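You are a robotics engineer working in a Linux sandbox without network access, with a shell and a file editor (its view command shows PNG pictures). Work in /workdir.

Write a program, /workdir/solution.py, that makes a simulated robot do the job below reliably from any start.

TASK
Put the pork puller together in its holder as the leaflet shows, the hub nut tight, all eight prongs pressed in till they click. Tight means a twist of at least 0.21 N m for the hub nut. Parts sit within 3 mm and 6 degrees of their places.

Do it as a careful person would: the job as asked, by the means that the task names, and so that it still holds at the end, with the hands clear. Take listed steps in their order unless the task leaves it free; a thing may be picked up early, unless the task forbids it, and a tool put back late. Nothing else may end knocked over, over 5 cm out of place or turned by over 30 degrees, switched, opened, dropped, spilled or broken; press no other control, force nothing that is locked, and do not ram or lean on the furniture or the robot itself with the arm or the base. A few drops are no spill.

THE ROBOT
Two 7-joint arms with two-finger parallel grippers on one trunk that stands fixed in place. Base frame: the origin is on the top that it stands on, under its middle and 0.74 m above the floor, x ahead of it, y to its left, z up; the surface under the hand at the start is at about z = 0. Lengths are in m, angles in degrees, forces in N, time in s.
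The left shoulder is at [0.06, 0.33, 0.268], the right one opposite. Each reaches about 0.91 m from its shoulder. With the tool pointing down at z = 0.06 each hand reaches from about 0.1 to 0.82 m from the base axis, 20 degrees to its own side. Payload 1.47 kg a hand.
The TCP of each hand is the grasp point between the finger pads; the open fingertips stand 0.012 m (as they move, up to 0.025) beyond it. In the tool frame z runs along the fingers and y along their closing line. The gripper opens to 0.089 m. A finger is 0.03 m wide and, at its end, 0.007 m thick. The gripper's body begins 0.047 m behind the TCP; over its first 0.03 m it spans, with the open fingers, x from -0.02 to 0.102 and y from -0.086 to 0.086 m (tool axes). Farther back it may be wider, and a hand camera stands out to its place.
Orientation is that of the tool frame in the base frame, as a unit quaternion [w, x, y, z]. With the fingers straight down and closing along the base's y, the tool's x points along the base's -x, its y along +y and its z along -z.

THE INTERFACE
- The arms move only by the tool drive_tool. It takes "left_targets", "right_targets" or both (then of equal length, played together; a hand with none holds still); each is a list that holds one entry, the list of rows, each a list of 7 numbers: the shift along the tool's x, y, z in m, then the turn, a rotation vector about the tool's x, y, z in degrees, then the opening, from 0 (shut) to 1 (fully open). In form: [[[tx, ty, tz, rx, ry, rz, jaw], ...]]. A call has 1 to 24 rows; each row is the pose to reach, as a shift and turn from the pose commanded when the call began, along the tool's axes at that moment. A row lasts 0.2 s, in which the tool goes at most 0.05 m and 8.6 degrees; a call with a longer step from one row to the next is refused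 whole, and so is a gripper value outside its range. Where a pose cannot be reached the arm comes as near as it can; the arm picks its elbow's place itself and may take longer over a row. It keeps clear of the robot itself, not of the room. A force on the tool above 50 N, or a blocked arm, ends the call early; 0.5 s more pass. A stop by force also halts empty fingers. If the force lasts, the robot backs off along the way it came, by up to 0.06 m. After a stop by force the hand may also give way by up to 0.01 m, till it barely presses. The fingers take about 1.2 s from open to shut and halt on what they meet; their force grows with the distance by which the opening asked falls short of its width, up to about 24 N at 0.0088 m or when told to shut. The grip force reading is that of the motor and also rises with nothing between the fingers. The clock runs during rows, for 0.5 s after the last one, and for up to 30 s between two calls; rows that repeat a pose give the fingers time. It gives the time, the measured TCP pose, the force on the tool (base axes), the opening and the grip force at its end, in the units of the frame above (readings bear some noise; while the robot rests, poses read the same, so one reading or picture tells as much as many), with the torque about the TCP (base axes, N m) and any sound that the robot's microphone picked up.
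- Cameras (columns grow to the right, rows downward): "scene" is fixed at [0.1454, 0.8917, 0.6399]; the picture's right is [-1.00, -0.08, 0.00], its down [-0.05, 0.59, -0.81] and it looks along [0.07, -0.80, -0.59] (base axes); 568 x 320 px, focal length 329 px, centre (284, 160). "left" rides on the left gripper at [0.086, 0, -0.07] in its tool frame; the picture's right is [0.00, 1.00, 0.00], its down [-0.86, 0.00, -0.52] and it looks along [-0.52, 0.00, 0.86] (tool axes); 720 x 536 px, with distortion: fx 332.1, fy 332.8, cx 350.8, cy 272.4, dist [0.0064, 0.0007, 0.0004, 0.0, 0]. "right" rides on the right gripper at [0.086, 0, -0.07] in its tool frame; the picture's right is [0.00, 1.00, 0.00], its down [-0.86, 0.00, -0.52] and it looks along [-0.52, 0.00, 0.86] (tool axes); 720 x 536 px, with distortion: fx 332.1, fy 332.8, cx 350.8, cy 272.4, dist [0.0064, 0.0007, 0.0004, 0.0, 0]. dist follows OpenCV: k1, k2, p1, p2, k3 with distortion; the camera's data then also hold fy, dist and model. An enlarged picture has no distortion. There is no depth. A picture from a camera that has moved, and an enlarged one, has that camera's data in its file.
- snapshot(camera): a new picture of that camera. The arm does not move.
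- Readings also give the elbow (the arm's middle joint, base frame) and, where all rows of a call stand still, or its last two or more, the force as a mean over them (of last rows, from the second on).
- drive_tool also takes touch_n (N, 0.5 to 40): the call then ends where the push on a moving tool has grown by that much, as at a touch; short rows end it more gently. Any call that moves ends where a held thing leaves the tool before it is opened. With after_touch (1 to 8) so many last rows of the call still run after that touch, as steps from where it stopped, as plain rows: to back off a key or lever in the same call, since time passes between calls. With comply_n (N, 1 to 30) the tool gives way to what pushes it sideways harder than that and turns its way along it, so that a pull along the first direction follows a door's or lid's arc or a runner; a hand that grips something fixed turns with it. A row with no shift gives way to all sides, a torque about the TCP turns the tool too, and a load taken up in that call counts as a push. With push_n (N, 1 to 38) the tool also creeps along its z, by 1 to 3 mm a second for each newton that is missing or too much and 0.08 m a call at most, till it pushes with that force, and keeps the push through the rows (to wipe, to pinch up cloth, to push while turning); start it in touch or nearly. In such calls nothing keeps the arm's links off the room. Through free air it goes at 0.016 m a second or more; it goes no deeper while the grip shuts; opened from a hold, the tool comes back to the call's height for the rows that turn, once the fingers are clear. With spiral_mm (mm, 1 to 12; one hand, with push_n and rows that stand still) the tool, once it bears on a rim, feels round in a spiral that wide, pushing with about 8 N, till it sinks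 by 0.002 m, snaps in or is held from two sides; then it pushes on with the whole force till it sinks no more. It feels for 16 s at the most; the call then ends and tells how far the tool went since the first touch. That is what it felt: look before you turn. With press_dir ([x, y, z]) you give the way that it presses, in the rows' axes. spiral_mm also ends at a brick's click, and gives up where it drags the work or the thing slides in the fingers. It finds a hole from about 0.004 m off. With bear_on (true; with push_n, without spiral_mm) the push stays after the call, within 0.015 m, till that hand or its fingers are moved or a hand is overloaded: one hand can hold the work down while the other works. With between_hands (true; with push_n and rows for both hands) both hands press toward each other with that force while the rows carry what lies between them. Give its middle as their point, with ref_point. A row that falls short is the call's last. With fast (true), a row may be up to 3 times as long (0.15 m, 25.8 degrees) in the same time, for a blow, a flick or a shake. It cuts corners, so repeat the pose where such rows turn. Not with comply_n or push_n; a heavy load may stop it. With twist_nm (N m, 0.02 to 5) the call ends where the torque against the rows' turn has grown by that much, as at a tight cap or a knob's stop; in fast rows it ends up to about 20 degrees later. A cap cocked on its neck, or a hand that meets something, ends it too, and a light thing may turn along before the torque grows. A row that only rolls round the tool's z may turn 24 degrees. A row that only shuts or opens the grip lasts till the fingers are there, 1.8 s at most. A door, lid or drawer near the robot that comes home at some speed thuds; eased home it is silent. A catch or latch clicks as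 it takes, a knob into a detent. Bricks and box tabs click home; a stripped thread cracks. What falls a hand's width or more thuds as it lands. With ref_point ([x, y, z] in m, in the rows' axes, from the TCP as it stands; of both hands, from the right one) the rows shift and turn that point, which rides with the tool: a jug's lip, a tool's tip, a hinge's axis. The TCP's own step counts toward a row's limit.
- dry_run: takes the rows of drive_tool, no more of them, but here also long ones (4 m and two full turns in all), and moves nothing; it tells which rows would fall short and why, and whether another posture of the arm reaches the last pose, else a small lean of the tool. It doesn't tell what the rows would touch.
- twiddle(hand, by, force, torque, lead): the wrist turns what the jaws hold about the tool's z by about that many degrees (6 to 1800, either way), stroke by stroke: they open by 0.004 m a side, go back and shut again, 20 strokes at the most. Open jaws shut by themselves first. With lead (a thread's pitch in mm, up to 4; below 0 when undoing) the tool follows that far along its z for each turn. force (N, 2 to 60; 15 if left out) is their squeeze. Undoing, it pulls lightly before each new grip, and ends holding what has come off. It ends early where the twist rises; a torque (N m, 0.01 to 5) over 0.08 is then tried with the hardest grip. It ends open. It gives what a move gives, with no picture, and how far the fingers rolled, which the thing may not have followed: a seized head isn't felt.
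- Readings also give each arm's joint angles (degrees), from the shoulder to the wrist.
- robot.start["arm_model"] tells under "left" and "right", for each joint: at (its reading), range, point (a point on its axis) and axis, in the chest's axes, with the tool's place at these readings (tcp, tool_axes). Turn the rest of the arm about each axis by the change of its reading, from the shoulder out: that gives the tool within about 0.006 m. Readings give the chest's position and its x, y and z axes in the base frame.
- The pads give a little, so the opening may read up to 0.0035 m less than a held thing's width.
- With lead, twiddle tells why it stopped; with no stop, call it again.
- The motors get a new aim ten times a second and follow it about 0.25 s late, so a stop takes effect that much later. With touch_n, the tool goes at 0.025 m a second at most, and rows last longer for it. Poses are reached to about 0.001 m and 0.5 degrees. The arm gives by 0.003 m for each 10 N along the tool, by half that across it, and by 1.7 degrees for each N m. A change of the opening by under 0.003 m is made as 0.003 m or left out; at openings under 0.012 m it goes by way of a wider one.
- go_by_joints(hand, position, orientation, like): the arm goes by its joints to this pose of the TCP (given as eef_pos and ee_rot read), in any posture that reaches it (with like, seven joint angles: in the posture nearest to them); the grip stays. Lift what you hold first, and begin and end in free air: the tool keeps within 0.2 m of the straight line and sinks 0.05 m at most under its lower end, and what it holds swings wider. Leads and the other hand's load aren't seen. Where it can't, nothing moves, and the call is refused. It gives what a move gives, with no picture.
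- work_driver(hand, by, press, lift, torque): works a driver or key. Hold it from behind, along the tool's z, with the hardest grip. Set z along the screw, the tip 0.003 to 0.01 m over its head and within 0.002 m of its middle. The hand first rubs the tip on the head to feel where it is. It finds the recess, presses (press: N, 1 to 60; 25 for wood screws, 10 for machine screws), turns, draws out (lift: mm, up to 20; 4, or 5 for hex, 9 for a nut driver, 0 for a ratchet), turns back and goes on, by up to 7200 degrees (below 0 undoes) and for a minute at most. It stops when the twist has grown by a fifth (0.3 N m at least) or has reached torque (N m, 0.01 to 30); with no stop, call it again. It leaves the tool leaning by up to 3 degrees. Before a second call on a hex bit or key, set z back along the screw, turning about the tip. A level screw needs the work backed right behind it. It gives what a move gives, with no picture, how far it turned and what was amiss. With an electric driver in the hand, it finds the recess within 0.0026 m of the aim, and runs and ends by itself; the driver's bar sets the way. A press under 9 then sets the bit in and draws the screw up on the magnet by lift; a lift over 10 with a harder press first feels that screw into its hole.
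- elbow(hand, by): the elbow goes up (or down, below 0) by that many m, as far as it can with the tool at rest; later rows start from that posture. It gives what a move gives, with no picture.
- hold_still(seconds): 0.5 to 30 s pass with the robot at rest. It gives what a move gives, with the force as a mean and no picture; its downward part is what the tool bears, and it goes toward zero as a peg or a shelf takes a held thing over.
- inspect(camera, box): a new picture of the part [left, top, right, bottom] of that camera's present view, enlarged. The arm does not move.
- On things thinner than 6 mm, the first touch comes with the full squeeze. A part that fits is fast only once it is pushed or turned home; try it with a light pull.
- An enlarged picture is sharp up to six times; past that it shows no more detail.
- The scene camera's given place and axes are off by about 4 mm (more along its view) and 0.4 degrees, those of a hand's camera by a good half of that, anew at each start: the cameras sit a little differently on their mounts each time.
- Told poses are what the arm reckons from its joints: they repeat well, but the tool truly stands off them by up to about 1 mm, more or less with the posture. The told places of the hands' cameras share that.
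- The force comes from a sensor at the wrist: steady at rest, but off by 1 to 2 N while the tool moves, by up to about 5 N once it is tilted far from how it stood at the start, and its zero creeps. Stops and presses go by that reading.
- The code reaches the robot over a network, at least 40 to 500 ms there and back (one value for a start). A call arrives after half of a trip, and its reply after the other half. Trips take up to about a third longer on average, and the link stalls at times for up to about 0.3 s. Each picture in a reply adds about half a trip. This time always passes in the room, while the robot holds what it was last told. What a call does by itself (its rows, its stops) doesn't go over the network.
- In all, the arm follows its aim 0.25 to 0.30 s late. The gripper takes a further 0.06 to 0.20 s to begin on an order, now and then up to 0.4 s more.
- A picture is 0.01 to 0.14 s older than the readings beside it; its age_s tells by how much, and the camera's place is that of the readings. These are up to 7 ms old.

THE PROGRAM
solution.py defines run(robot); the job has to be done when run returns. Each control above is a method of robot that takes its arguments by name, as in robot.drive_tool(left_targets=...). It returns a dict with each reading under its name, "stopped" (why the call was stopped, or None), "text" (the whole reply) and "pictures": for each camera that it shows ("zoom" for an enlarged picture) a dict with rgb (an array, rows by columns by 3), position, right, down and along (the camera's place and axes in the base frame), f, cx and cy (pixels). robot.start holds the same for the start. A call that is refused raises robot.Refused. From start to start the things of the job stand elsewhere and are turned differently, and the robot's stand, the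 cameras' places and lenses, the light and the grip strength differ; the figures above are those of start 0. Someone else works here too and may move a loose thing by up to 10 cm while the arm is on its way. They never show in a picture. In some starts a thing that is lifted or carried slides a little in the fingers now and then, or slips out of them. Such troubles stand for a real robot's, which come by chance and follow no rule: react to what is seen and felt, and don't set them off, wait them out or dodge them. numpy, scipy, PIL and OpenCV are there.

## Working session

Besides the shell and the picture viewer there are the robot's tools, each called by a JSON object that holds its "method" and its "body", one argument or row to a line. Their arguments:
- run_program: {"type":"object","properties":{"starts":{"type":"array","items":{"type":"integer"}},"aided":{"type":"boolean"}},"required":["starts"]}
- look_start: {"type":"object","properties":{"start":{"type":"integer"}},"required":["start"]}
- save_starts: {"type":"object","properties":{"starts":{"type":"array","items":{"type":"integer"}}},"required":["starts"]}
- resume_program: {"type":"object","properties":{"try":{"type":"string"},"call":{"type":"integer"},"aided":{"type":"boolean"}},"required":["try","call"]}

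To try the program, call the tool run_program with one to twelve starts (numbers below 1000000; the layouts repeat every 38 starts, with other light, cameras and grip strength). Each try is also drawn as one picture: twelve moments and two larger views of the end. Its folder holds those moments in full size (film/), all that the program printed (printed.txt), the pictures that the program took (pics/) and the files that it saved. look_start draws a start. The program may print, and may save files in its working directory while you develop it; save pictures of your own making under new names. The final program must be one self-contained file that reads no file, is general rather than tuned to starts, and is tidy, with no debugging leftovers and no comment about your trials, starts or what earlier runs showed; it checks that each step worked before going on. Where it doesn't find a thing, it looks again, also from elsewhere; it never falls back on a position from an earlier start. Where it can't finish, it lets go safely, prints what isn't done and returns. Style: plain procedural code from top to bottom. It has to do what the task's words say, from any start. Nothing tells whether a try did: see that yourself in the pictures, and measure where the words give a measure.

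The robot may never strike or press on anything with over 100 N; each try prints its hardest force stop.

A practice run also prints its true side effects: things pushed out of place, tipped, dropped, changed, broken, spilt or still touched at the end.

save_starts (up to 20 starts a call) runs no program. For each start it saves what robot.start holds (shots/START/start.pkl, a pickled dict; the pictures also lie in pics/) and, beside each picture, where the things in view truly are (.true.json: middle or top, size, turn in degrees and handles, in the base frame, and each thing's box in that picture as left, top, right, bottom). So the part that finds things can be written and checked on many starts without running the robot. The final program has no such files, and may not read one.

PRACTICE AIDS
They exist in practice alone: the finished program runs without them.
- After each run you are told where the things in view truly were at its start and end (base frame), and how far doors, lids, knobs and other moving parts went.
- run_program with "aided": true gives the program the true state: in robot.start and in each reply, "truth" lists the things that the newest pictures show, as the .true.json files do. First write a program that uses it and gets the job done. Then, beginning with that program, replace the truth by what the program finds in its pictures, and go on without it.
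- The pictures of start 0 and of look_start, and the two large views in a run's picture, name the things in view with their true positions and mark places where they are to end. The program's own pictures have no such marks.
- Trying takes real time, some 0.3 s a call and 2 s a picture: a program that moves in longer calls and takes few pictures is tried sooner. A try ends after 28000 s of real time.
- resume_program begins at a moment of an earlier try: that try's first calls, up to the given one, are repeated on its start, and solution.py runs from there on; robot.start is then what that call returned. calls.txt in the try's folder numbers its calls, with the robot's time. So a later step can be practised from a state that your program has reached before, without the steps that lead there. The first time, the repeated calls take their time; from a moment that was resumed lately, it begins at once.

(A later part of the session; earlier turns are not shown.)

```bash
cd /workdir; wc -l src/*.py dev/hooks.py; cat src/a_head.py; cat src/b_shapes.py
```

```text
   88 src/a_head.py
   54 src/b_shapes.py
  273 src/c_fit.py
  288 src/d_find.py
  337 src/e_move.py
  897 src/f_task.py
  117 dev/hooks.py
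 2054 total
"""Assembles the pork puller in its holder: shaft, guard, sleeve, disc, nut, short and long prongs.

The hand cameras find the parts by colour and measure them by fitting the outlines of their shapes.
A pose is a pair (position, axes); shapes are written in mm, everything else is in m and degrees.
"""
from itertools import product
from types import SimpleNamespace

import cv2
import numpy as np
from scipy.optimize import least_squares
from scipy.spatial.transform import Rotation

MM = 1e-3
UP = np.array([0.0, 0.0, 1.0])


# ---------------------------------------------------------------- geometry

def turn(vector):
    return Rotation.from_rotvec(vector, degrees=True).as_matrix()


def turn_of(axes):
    return Rotation.from_matrix(axes).as_rotvec(degrees=True)


def wrap(angle, period=360):
    return (angle + period / 2) % period - period / 2


def heading(vector):
    return np.degrees(np.arctan2(vector[1], vector[0]))


def length(vector):
    return np.linalg.norm(vector, axis=-1)


def unit(vector):
    return vector / np.maximum(length(vector), 1e-9)[..., None]


def standing(x, y, z=0.0, yaw=0.0):
    return np.array([x, y, z], float), turn(UP * yaw)


def yaw_of(pose):
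    return heading(pose[1][:, 0])


def tilt_of(pose):
    return np.degrees(np.arccos(np.clip(pose[1][2, 2], -1, 1)))


def to_base(pose, points):
    return np.asarray(points) @ pose[1].T + pose[0]


def to_local(pose, points):
    return (np.asarray(points) - pose[0]) @ pose[1]


def chain(first, second):
    return to_base(first, second[0]), first[1] @ second[1]


def inverse(pose):
    return -pose[0] @ pose[1], pose[1].T


# ---------------------------------------------------------------- shapes

def turned(outer, inner=(), at=(0, 0)):
    """A round solid, given by (radius, height) points of its outside and of its bore."""
    return dict(at=np.array([*at, 0]) * MM, outer=np.array(outer) * MM, inner=np.array(inner).reshape(-1, 2) * MM)


def block(x, y, z):
    low, high = np.array([x, y, z]).T * MM
    return dict(low=low, high=high)


def set_at(shape, place):
    """The shape moved by so many mm."""
    return [{key: value + np.array(place) * MM if key in ('at', 'low', 'high') else value for key, value in solid.items()}
            for solid in shape]


def prong_shape(height):
    return [turned([(3.9, 0), (4.5, 0.6), (4.5, 10), (6, 10), (6, height - 14), (2.9, height - 0.9), (0, height)])]


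def around(radius, angle):
    return radius * np.cos(np.radians(angle)), radius * np.sin(np.radians(angle))


SOCKETS = {'short': [around(39, 45 + 90 * k) for k in range(4)], 'long': [around(56, 90 * k) for k in range(4)]}
RACK_PLACES = {'shaft': (-102.5, 0, 14)}
RACK_PLACES.update({f'{kind} prong {k + 1}': (48.1 * k - 37.4, y, 15)
                    for kind, y in (('short', -30.1), ('long', 30.1)) for k in range(4)})
PRONGS = [name for name in RACK_PLACES if 'prong' in name]
SHAPES = {
    'holder': [block((-59.5, 59.5), (-74.6, 74.6), (0, 11.6)), block((-17.9, 17.9), (-17.9, 17.9), (11.6, 51.5)),
               block((-8.5, 8.5), (-8.5, 8.5), (51.5, 51.5)), block((-52.2, -36), (-40.2, 40.2), (11.7, 11.7)),
               *[turned([(4.65, 13.3)], at=(x, y)) for x in (-47.1, 47.1) for y in (-62.1, 62.1)]],
    'rack': [block((-132.3, 132.3), (-54.8, 54.8), (0, 13.4)),
             turned([(14.9, 13.4), (14.9, 44)], [(9.8, 44)], RACK_PLACES['shaft'][:2]),
             *[turned([(9.4, 13.4), (9.4, 24.6)], at=RACK_PLACES[name][:2]) for name in PRONGS]],
    'leaflet': [block((-210, 210), (0, 0), (0, 320))],
    'shaft': [block((-6, 6), (-6, 6), (1.5, 44.5)),
              turned([(6, 44.5), (6, 50), (12, 50), (12, 58), (6, 58), (6, 137.8), (4, 140.5), (4, 154), (3, 156)])],
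    'guard': [turned([(16, 3.3), (16, 22)], [(6.4, 22)]),
              turned([(78, 0), (78, 9.3)], [(6.4, 0), (6.4, 3.3), (75, 3.3), (75, 9.3)])],
    'sleeve': [turned([(12, 0), (12, 36)], [(7.4, 0), (6.4, 1), (6.4, 35), (7.4, 36)])],
    'disc': [turned([(68, 0), (68, 5), (14, 5), (14, 24)], [(6.4, 0), (6.4, 24)]),
             *[turned([(9, 5), (9, 16)], [(5, 14.5), (5.8, 16)], at) for ring in SOCKETS.values() for at in ring]],
    'nut': [turned([(14, 0), (14, 18)], [(4.3, 0), (4.3, 18)])],
    **{name: prong_shape(56 if 'short' in name else 78) for name in PRONGS},
}
LEAFLET_LEAN = turn([-33, 0, 0])
BASES = {'left': np.array([0.06, 0.33, 0]), 'right': np.array([0.06, -0.33, 0])}
ARM_BASE = [turned([(64, 0), (64, 12), (50, 12), (50, 170), (65, 170), (65, 340)])]
IDLE_ARM = [turned([(135, 120), (135, 650)])]
MAST = [turned([(62, 0), (62, 150)]), block((-250, 10), (-45, 45), (0, 700))]
HAND_BODY = [block((-24, 29), (-55, 55), (-80, -47)), block((-39, 39), (-55, 55), (-160, -80)),
             block((-60, -39), (-22, 22), (-126, -83)), block((39, 73), (-6, 6), (-130, -92)),
             block((73, 102), (-15, 15), (-103, -66)), block((102, 112), (-15, 15), (-98, -73))]
TRUNK = [(MAST, standing(0, 0)), *[(ARM_BASE, standing(*base)) for base in BASES.values()]]


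def fingertip(opening):
    """How far the fingertips stand beyond the TCP at this opening."""
    return 0.025 - 0.013 * ((opening - 0.015) / 0.074) ** 2


def finger_shape(opening, width=None):
    """The fingers at the opening, pads first; with a width, all the room that they take as they shut on it."""
    inner, gap, tip = np.array([(width or opening) / 2, opening / 2, fingertip(width or opening)]) / MM
    layers = ((16, 7.5, 46, 0), (9, 15, 46, 9), (15, 22, 72, 42), (9, 38, 72, 51), (8, 54, 92, 62))
    return [block((-half, half), sorted((side * inner, side * (gap + thick))), (tip - back, tip - front))
            for half, thick, back, front in layers for side in (-1, 1)]
```

```bash
cd /workdir; sed -n 1,420p src/f_task.py
```

```text
# ---------------------------------------------------------------- looking around

FURNITURE = ['leaflet', 'holder', 'rack']
LOOSE_PARTS = ['guard', 'disc', 'sleeve', 'nut']
FAR_MERIT = 0.28
NEAR_MERIT = 0.36
TRACE = 0.16


def bodies(without=()):
    return [(SHAPES[name], pose) for name, pose in job.poses.items() if name not in without]


def loaded_rack():
    return SHAPES['rack'] + [solid for name in job.racked for solid in set_at(SHAPES[name], RACK_PLACES[name])]


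def set_rack(pose):
    job.poses['rack'] = pose
    job.poses.update({name: chain(pose, standing(*np.array(RACK_PLACES[name]) * MM)) for name in job.racked})


def survey(bearings):
    views = []
    for hand in BASES:
        use(hand)
        set_fingers(hand, FULL_OPENING)
        for bearing in bearings:
            travel(hand, lookout(hand, bearing))
            views.append(with_colours(wide_view(hand)))
    return views


def recognise(names, views):
    """Notes where the views show those of the things that are missing. Of two in one place, the likelier counts."""
    found = [(name, merit, pose) for name in names if name not in job.poses
             for pose, merit in candidates(name, loaded_rack() if name == 'rack' else SHAPES[name], views, bodies())]
    for name, merit, pose in sorted(found, key=merit_of, reverse=True):
        if merit > FAR_MERIT and name not in job.poses and all(length(pose[0] - at[0]) > 0.025 for at in job.poses.values()):
            log(f'find {name} {show(pose)} q{merit:.2f}')  #D
            job.poses[name] = pose
            if name == 'rack':
                set_rack(pose)


def find_things(names):
    """Looks the table over, again from other places if need be. Only the furniture has to be found here."""
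    views = []
    for bearings in ((50, 8, -35), (70, 30, -14, -60)):
        if any(name not in job.poses for name in names):
            views += survey(bearings)
            recognise([name for name in names if name in FURNITURE], views)
            recognise([name for name in names if name in LOOSE_PARTS], views)
    missing = [name for name in FURNITURE if name not in job.poses]
    if missing:
        raise Setback('not found: ' + ', '.join(missing))


def in_sight(hand, tool, spots):
    """How well the hand's camera would see each of the spots with the tool at the pose."""
    mount, focal, centre, size = job.camera[hand]
    camera = chain(tool, mount)
    local = to_local(camera, spots)
    pixels = local[:, :2] / local[:, 2:] * focal + centre
    seen = ((pixels > 40) & (pixels < size - 40)).all(1)
    seen[seen] = unhidden(spots[seen], camera[0], [(finger_shape(FULL_OPENING), tool), *TRUNK, *bodies()])
    return seen / np.maximum(length(local), 0.45)


def roomy_poses(hand, terms):
    """Those of the poses, given in the arm's terms, at which the open hand has room to spare."""
    poses = [arm_pose(hand, values) for values in terms]
    room = spare_room(hand, stacked(poses), hand_skin(FULL_OPENING), obstacles(hand))
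    return [pose for pose, gaps in zip(poses, room) if gaps.min() > 8 * MM]


def look_round(spots, tried):
    """Three enlarged views from high up, chosen so that each spot shows in most of them, and from different sides.

    Their places are added to the list of those that have been tried.
    """
    options = [(hand, pose) for hand in BASES for pose in roomy_poses(hand, [
        [bearing * OUTWARD[hand], radius, 0.37, 0, lean, 0]
        for bearing in range(-60, 76, 15) for radius, lean in ((0.22, -31), (0.33, -31), (0.42, 0))])]
    sights = np.array([in_sight(hand, pose, spots) for hand, pose in options])
    eyes = np.array([chain(pose, job.camera[hand][0])[0] for hand, pose in options])
    wanted, views = np.ones(len(spots)), []
    for _ in range(3):
        novelty = np.min([np.ones(len(eyes)), *[length(eyes - eye) / 0.2 for eye in tried]], axis=0)
        best = np.argmax(sights @ wanted * novelty * [1 + 0.2 * (hand == job.hand) for hand, _ in options])
        wanted[sights[best] > 0] *= 0.5
        tried.append(eyes[best])
        hand, pose = options[best]
        use(hand)
        set_fingers(hand, FULL_OPENING)
        travel(hand, pose)
        views.append(with_colours(close_view(hand, spots, 0.02)))
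    return views


def look_closer(name, guess, grounds):
    """Measures a stray part in views of its own; tells whether it is there."""
    points = to_base(guess, skin(SHAPES[name], height_of(name) / 4))
    views = look_round(points[::len(points) // 60 + 1], [])
    log_search(name, views, guess[0])  #D
    cells = open_cells(points.mean(0), 0.03, job.poses['leaflet'])
    guesses = [guess, *likely_poses(name, views, job.poses, cells, grounds)[:4], *[flipped(name, guess)] * (name not in COLOURS)]
    pose, merit = max((fit_stray(name, guess, views, bodies()) for guess in guesses), key=merit_of)
    if merit > NEAR_MERIT:
        job.poses[name] = pose
        log_truth('found', job.hand, name)  #D
    return merit > NEAR_MERIT


def find_stray(name):
    """Searches the table and the top of the stack for a part. It may also be where it last stood, or in its seat."""
    if name not in job.lost:
        note_loss(name, seat_of(name), job.poses['holder'][0])
    (last, places), grounds = job.lost[name], ground_heights(bodies())
    while places:
        place, tried = places.pop(0)
        on_stack = place[2] > 0
        cells = open_cells(place, 0.085 if on_stack else 0.16, job.poses['leaflet'])
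        if not len(cells):
            continue
        few = tuple(cells[::len(cells) // 100 + 1].T)
        views = look_round(MAP[few] + grounds[0 if on_stack else 1][few][:, None] * UP, tried)
        log_search(name, views, place)  #D
        guesses = [last, seat_of(name), raised(seat_of(name), 0.016), *likely_poses(name, views, job.poses, cells, grounds)]
        found = sorted((fit_stray(name, guess, views, bodies()) for guess in guesses), key=merit_of, reverse=True)
        elsewhere = [result for result in found if length(result[0][0] - found[0][0][0]) > height_of(name)]
        if any(merit > FAR_MERIT and look_closer(name, pose, grounds) for pose, merit in found[:1] + elsewhere[:1]):
            return
    raise Setback(f'the {name} is nowhere to be seen')


def wrist_sweep(hand, height):
    """Poses over the holder, or nearly so, through which the wrist can roll as far as may be."""
    bearing, radius = arm_terms(hand, job.poses['holder'])[:2]
    sweeps = []
    for aside, above in product((0, 0.03, 0.06, 0.09), (0, 0.05)):
        reach = min(radius, 0.57) + aside * np.sign(0.38 - radius)
        poses = [arm_pose(hand, [bearing, reach, height + above, 0, 0, roll]) for roll in range(-120, 121, 10)]
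        roomy = spare_room(hand, stacked(poses), hand_skin(FULL_OPENING), obstacles(hand)).min(1) > 6 * MM
        stretches = np.split(np.flatnonzero(roomy), np.flatnonzero(np.diff(np.flatnonzero(roomy)) > 1) + 1)
        sweeps += [(len(numbers) - 60 * (aside + above), [poses[k] for k in numbers]) for numbers in stretches if len(numbers)]
    return max(sweeps, key=lambda sweep: sweep[0], default=(0, []))[1]


def calibrate(hand):
    """Finds how the camera truly sits on the hand, from views of the holder with the wrist turned."""
    use(hand)
    holder, low, high = job.poses['holder'], wrist_sweep(hand, 0.11), wrist_sweep(hand, 0.22)
    views, marks, pixels = [], [], []
    for share, poses in ((0, high), (0.05, low), (0.5, low), (0.95, low), (1, high)):
        order = np.argsort(abs(np.linspace(0, 1, len(poses)) - share))
        pose = next((poses[k] for k in order if in_reach(hand, poses[k])), None)
        if pose is None or not persist(1, travel, hand, pose):
            continue
        view = close_view(hand, holder[0], 0.085)
        seen, merit = fit([view], SHAPES['holder'], holder, [10, 10, 4, 0.5, 0.5, 3], [12, 12, 0, 0, 0, 2],
                          others=bodies(['holder']))
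        if merit > 0.4:
            views.append(view)
            marks.append(to_local(seen, visible_edges(view, SHAPES['holder'], seen)[0]))
            pixels.append(project(view, to_base(seen, marks[-1])))
    if len(views) < 3:
        raise Setback(f'the {hand} camera did not get a good look at the holder')

    def solved(values):
        return (values[:3], turn(values[3:6])), shifted(holder, [*values[6:8], 0, 0, 0, values[8]], (holder[0], np.eye(3)))

    def misfit(values):
        error, place = solved(values * spread)
        moved = [SimpleNamespace(**{**vars(view), 'pose': chain(view.pose, error)}) for view in views]
        misses = [project(view, to_base(place, mark)) - seen for view, mark, seen in zip(moved, marks, pixels)]
        return np.r_[np.vstack(misses).ravel() * 0.1, values]

    spread = np.array([2.5 * MM] * 3 + [0.3] * 3 + [10 * MM, 10 * MM, 3])
    result = least_squares(misfit, np.zeros(9))
    job.mount_error[hand], place = solved(result.x * spread)
    log(f'calibrate {hand} {(result.x * spread)[:3] / MM} {(result.x * spread)[3:6]} {show(place)} rms {10 * np.std(result.fun[:-9]):.2f}')  #D
    if job.calibrated:
        job.offset[hand] = holder[0] - place[0]
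        job.aim[hand] = job.aim[hand][0] + job.offset[hand], job.aim[hand][1]
    else:
        job.poses['holder'] = place
    job.calibrated.append(hand)


# ---------------------------------------------------------------- choosing a grip

def grip_rule(lows, lying, body, width, approach, release, entry, spins=range(0, 360, 15)):
    """In mm: heights for the fingers' lowest corner over the foot of the standing and of the lying part, the stretch that
    can be gripped and its width, the openings to come and to let go with, and how deep it goes in; then the sides to grip it from."""
    sizes = dict(lows=lows, lying=lying, body=body, width=width, approach=approach, release=release, entry=entry)
    return SimpleNamespace(spins=spins, **{key: np.multiply(value, MM) for key, value in sizes.items()})


GRIPS = {'shaft': grip_rule([96, 114], [64, 84], [90, 136], 12, 36, 36, 35.5),
         'guard': grip_rule([10], [10], [], 32, 56, 52, 98),
         'sleeve': grip_rule([14, 22], [4], [0, 36], 24, 44, 42, 76),
         'disc': grip_rule([11], [11], [], 28, 37, 37, 40, range(45, 360, 90)),
         'nut': grip_rule([4, 8], [-2], [0, 18], 28, 48, 42, 9.5),
         **{name: grip_rule([20, 32], [13, 26], [0, 52], 12, 32, 22, 10) for name in PRONGS[:4]},
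         **{name: grip_rule([30, 52], [24, 13, 44], [0, 74], 12, 32, 22, 10) for name in PRONGS[4:]}}
SEATS = {'shaft': 16 * MM, 'guard': 74 * MM, 'sleeve': 96 * MM, 'disc': 132 * MM, 'nut': 162.5 * MM}
STEPS = [*SEATS, *PRONGS]
NUT_DOWN = 156 * MM


def seat_of(name):
    """The pose that the part takes when it is put in its place."""
    if name in PRONGS:
        kind, _, number = name.split()
        return chain(job.poses['disc'], standing(*np.array([*SOCKETS[kind][int(number) - 1], 6]) * MM))
    base = job.poses['holder'][0] if name == 'shaft' else to_base(job.poses['shaft'], UP * height_of('shaft'))
    return standing(*base[:2], SEATS[name], yaw_of(job.poses['holder']))


def set_disc(pose):
    job.poses['disc'] = pose
    job.poses.update({name: seat_of(name) for name in PRONGS if name in job.placed})


def spun(pose, spin):
    return chain(pose, standing(0, 0, 0, spin))


def tool_on(name, lean, low, depth=None):
    """The tool's pose in the part's frame. With a depth, the fingers reach only so far past a lying part's axis."""
    axes, cos, sin = turn([0, lean, 0]) * [1, -1, -1], np.cos(np.radians(lean)), abs(np.sin(np.radians(lean)))
    past = 10 * MM * sin if depth is None else depth - 16 * MM * cos
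    return np.array([-np.sign(lean) * past, 0, low + 16 * MM * sin]) - axes[:, 2] * fingertip(GRIPS[name].width), axes


def cross_grips(name):
    """Grips across a lying part, from either end, that only serve to move it. The pads' deepest corner goes along it."""
    (start, end), middle, grips = GRIPS[name].body, height_of(name) / 2, []
    for corner, lean, depth in product(np.arange(start + 2 * MM, end + 0.025, 7 * MM),
                                       (88, -88, 74, -74, 60, -60, 45, -45), np.array([2.5, 4.5, 9]) * MM):
        slope = abs(np.radians(lean))
        held = np.clip([corner - min(depth * np.tan(slope), 0.032), corner + depth / np.tan(slope)], start, end)
        if np.ptp(held) > 4 * MM:
            tool, cost = tool_on(name, lean, corner - 0.032 * np.sin(slope), depth), 0.025 / depth + 0.06 / np.ptp(held)
            grips += [(cost + 150 * abs(held.mean() - middle), tool),
                      (cost + 150 * abs(start + end - held.mean() - middle), chain(((start + end) * UP, turn([180, 0, 0])), tool))]
    return grips


def end_grips(name):
    """Grips from end to end of a lying part, for one that has rolled against something."""
    height = height_of(name)
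    return [(8 + 40 / depth + abs(offset) / 2, (np.array([fingertip(height) - depth * MM, offset * MM, height / 2]),
                                                turn([0, -90, 0]) @ turn(UP * side)))
            for side, offset, depth in product((-90, 90), (0, 6, -6, 12, -12), (2.5, 4.5, 9))]


def grip_styles(name, to_seat):
    """Ways to hold the part as it now rests: a cost and the tool's pose on it, by the width that it has there."""
    rule, tilt, grips = GRIPS[name], tilt_of(job.poses[name]), []
    if tilt < 70:
        grips += [(8 * k + max(lean / 3, -lean / 2), tool_on(name, lean, low))
                  for k, low in enumerate(rule.lows if name in job.lost else rule.lows[:1])
                  for lean in (0, 10, 20, 30, 40, -12, -24, -35, -45, -58)]
    if tilt > 30:
        grips += [(4 * k + 3 * (11 - depth) + 4 * (abs(lean) < 70), tool_on(name, lean, low, depth * MM))
                  for k, low in enumerate(rule.lying) for lean in (-84, -72, 45, 60) for depth in (11, 8.5, 6, 3.5)]
    if tilt <= 30 or to_seat or not len(rule.body):
        return {rule.width: grips}
    return {rule.width: grips + cross_grips(name), **({height_of(name): end_grips(name)} if height_of(name) < 0.08 else {})}


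def way_out(axes, lying):
    """Two shifts by which the tool leaves a grip: up between its fingers, then on up or, if the part lies, back."""
    across = axes[..., 1]
    up = unit(UP - across * across[..., 2:])
    return (0.012 * up, 0.012 * up - 0.06 * axes[..., 2]) if lying else (0.04 * up, 0.07 * up)


def awkwardness(hand, poses, points, things, lying=False, leeway=0):
    """How tight things are for the tool at each of the poses and on its way out; endless where it doesn't fit."""
    places, axes = poses
    room, (first, last) = np.full((len(places), len(things) + 1), ROOMY), way_out(axes, lying)
    room[:, -1] = np.where(axes[:, 2, 2] < -0.05, np.minimum(arm_posture(hand, poses)[0], ROOMY), -1)
    for shift, cloud in ((0, points[::29]), (0, points), (first, points), ((first + last) / 2, points), (last, points)):
        fits = (room.min(1) > -leeway) & (room[:, -1] > 0)
        room[fits] = np.minimum(room[fits], spare_room(hand, ((places + shift)[fits], axes[fits]), cloud, things))
    costs = 10 * ((1 - room / ROOMY) ** 2).sum(1) - 8 / MM * np.minimum(room.min(1), 0)
    for place, failed in (pose for owner, pose in job.mishaps if owner == hand):
        likeness = np.maximum((axes * failed).sum((1, 2)) - 2.4, 0) / 0.6
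        costs += (length(places - place) < 0.15) * (3 + 12 * likeness)
    return np.where((room.min(1) > -leeway) & (room[:, -1] > 0), costs, np.inf)


def pick_costs(name, hand, tools, points, leeway):
    """How awkward it is to take the part with the tool at each of the poses, and to bring it out into the open."""
    part, lying = job.poses[name], tilt_of(job.poses[name]) > 30
    costs = awkwardness(hand, tools, points, obstacles(hand, [name]), lying, leeway)
    fits = np.flatnonzero(costs < np.inf)
    shifts = way_out(tools[1][fits], lying)[1]
    for poses, cloud in (((tools[0][fits] + shifts, tools[1][fits]), points),
                         ((part[0] + shifts, part[1] + 0 * tools[1][fits]), skin(SHAPES[name], 6 * MM))):
        costs[fits[(gaps_left(poses, cloud, eaves(name)) < 0).any(1)]] = np.inf
    return costs


def put_costs(name, hand, tools, points, on_shaft, leeway=0):
    return awkwardness(hand, tools, points, obstacles(hand, [*STEPS[:STEPS.index(name)] * on_shaft, name]), leeway=leeway)


def grip_plans(name, seat):
    """Plans to take the part, those with most room first. If it is only to be moved aside, they may be tight."""
    rule, here, plans = GRIPS[name], job.poses[name], []
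    spins = np.array(rule.spins) + (round(heading(here[1][2])) if tilt_of(here) > 30 and name != 'disc' else 0)
    barred = np.where((spins - spins[:, None]) % 90 * (name in KEYED), np.inf, 0)
    for hand, (width, grips) in product(BASES, grip_styles(name, bool(seat)).items()):
        picks, puts = ([chain(part, tool) for (_, tool), part in product(grips, [spun(pose, spin) for spin in spins])]
                       for pose in (here, seat or here))
        reach = length(here[0] - BASES[hand]) ** 2 + length((seat or here)[0] - BASES[hand]) ** 2
        costs = np.array([[cost + 5 * reach] * len(spins) for cost, _ in grips])[:, :, None] + barred
        if seat:
            points = hand_skin(rule.release, width)
            costs += put_costs(name, hand, stacked(puts), points, name in SEATS).reshape(len(grips), 1, -1)
        put_spins, costs = costs.argmin(2).ravel(), costs.min(2).ravel()
        for extra, play in [(0, rule.approach - rule.width), (5, 7 * MM)][:1 + (name in job.lost)]:
            opening = min(width + play, FULL_OPENING)
            totals = costs + extra + pick_costs(name, hand, stacked(picks), hand_skin(opening, width), 0 if seat else 1.3 * MM)
            plans += [SimpleNamespace(cost=totals[k], hand=hand, width=width, opening=opening, tool=picks[k],
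                                      on_part=chain(inverse(here), picks[k]), at_seat=puts[k - k % len(spins) + put_spins[k]])
                      for k in np.flatnonzero(totals < np.inf)]
    return sorted(plans, key=lambda plan: plan.cost)


def choose_grip(name, seat=None):
    """The best plan that the robot itself finds in reach, or None."""
    plans = grip_plans(name, seat)
    for count, plan in enumerate(plans[:40]):
        use(plan.hand)
        if in_reach(plan.hand, plan.tool) and (not seat or in_reach(plan.hand, plan.at_seat)):
            log_plan(name, seat, plan, count, len(plans))  #D
            return plan
    log(f'no plan of {len(plans)}')  #D
    return None


def choose_place(hand, places, opening, extras=0):
    """Of the places for the held part, the number of the one at which the hand has most room; or None."""
    tools = [chain(place, inverse(job.grip)) for place in places]
    on_shaft = bool(length((places[0][0] - job.poses['holder'][0])[:2]) < 0.02)
    costs = put_costs(job.held, hand, stacked(tools), hand_skin(opening, job.width), on_shaft, 1.5 * MM) + extras
    return next((k for k in np.argsort(costs) if costs[k] < np.inf and in_reach(hand, tools[k])), None)


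# ---------------------------------------------------------------- taking a part

def lose(name):
    """Forgets where a thing was, and gives up the attempt."""
    pose = job.poses.pop(name)
    for carried in job.racked if name == 'rack' else ():
        del job.poses[carried]
    job.racked = [other for other in job.racked if other != name]
    job.placed = [other for other in job.placed if other != name]
    note_loss(name, pose, pose[0])
    raise mishap(f'the {name} is not where it was')


def spot_part(hand, name, search):
    """Measures the part where it is thought to rest, with the rack if it stands in that."""
    pose = job.poses[name]
    ends = ends_of(name, pose)
    if name in job.racked:
        view = close_view(hand, ends, 0.03 + search * MM)
        ranges = [search, search, 0, 0, 0, search / 4]
        rack, merit = fit([view], loaded_rack(), job.poses['rack'], ranges, ranges, (pose[0], np.eye(3)),
                          bodies(['rack', *job.racked]))
        if merit < FAR_MERIT:
            lose('rack')
        set_rack(rack)
        if fit([view], SHAPES[name], job.poses[name], [0.3, 0.3, 0.3, 0.3, 0.3, 0], others=bodies([name]))[1] < TRACE:
            lose(name)
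        return
    view = close_view(hand, ends, radius_of(name) + (search + 4) * MM)
    askew = tilt_of(pose) > 0.1
    spin = search / 2 * (name == 'disc' or tilt_of(pose) > 30)
    spread, ranges = [search, search, 0.5, askew, askew, spin], [search, search, 0, 0, 0, spin]
    seen, merit = fit([view], SHAPES[name], pose, spread, ranges, (ends.mean(0), np.eye(3)), bodies([name]))
    if name in PRONGS and tilt_of(pose) > 30:
        other, other_merit = fit([view], SHAPES[name], flipped(name, seen), [3, 3, 0.5, 1, 1, 2], [4, 4, 0, 0, 0, 2],
                                 (ends.mean(0), np.eye(3)), bodies([name]))
        if other_merit > max(merit + 0.08, NEAR_MERIT):
            job.poses[name] = other
            raise Setback(f'the {name} lies the other way round')
    if merit < (NEAR_MERIT if name in COLOURS else FAR_MERIT):
        lose(name)
    job.poses[name] = seen


def shut_on(name, plan):
    """With the open fingers round the part, measures it once more and grips it."""
    hand = plan.hand
    spot_part(hand, name, 3)
    tool = chain(job.poses[name], plan.on_part)
    if length(tool[0] - measured(hand)[0]) > 0.8 * MM:
        trim(hand, tool, to_base(tool, 0.02 * UP))
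    set_fingers(hand, 0)
    job.width, job.opening = opening_of(hand), plan.opening
    if not (5 * MM if name in PRONGS else plan.width - 3.5 * MM) < job.width < plan.width + 3.5 * MM:
        raise mishap(f'the fingers did not close on the {name}')
    job.held, job.origin = name, job.poses.pop(name)
    job.grip = chain(inverse(measured(hand)), job.origin)
    job.grip[0][1] -= ends_of(name, job.grip)[:, 1].mean()
    job.racked = [other for other in job.racked if other != name]
    log_truth('gripped', hand, name)  #D


def take(name, plan):
    """Grips the part and brings it out into the open. Where that fails, the hand comes out by the same way."""
    hand, shifts = plan.hand, way_out(plan.tool[1], tilt_of(job.poses[name]) > 30)
```

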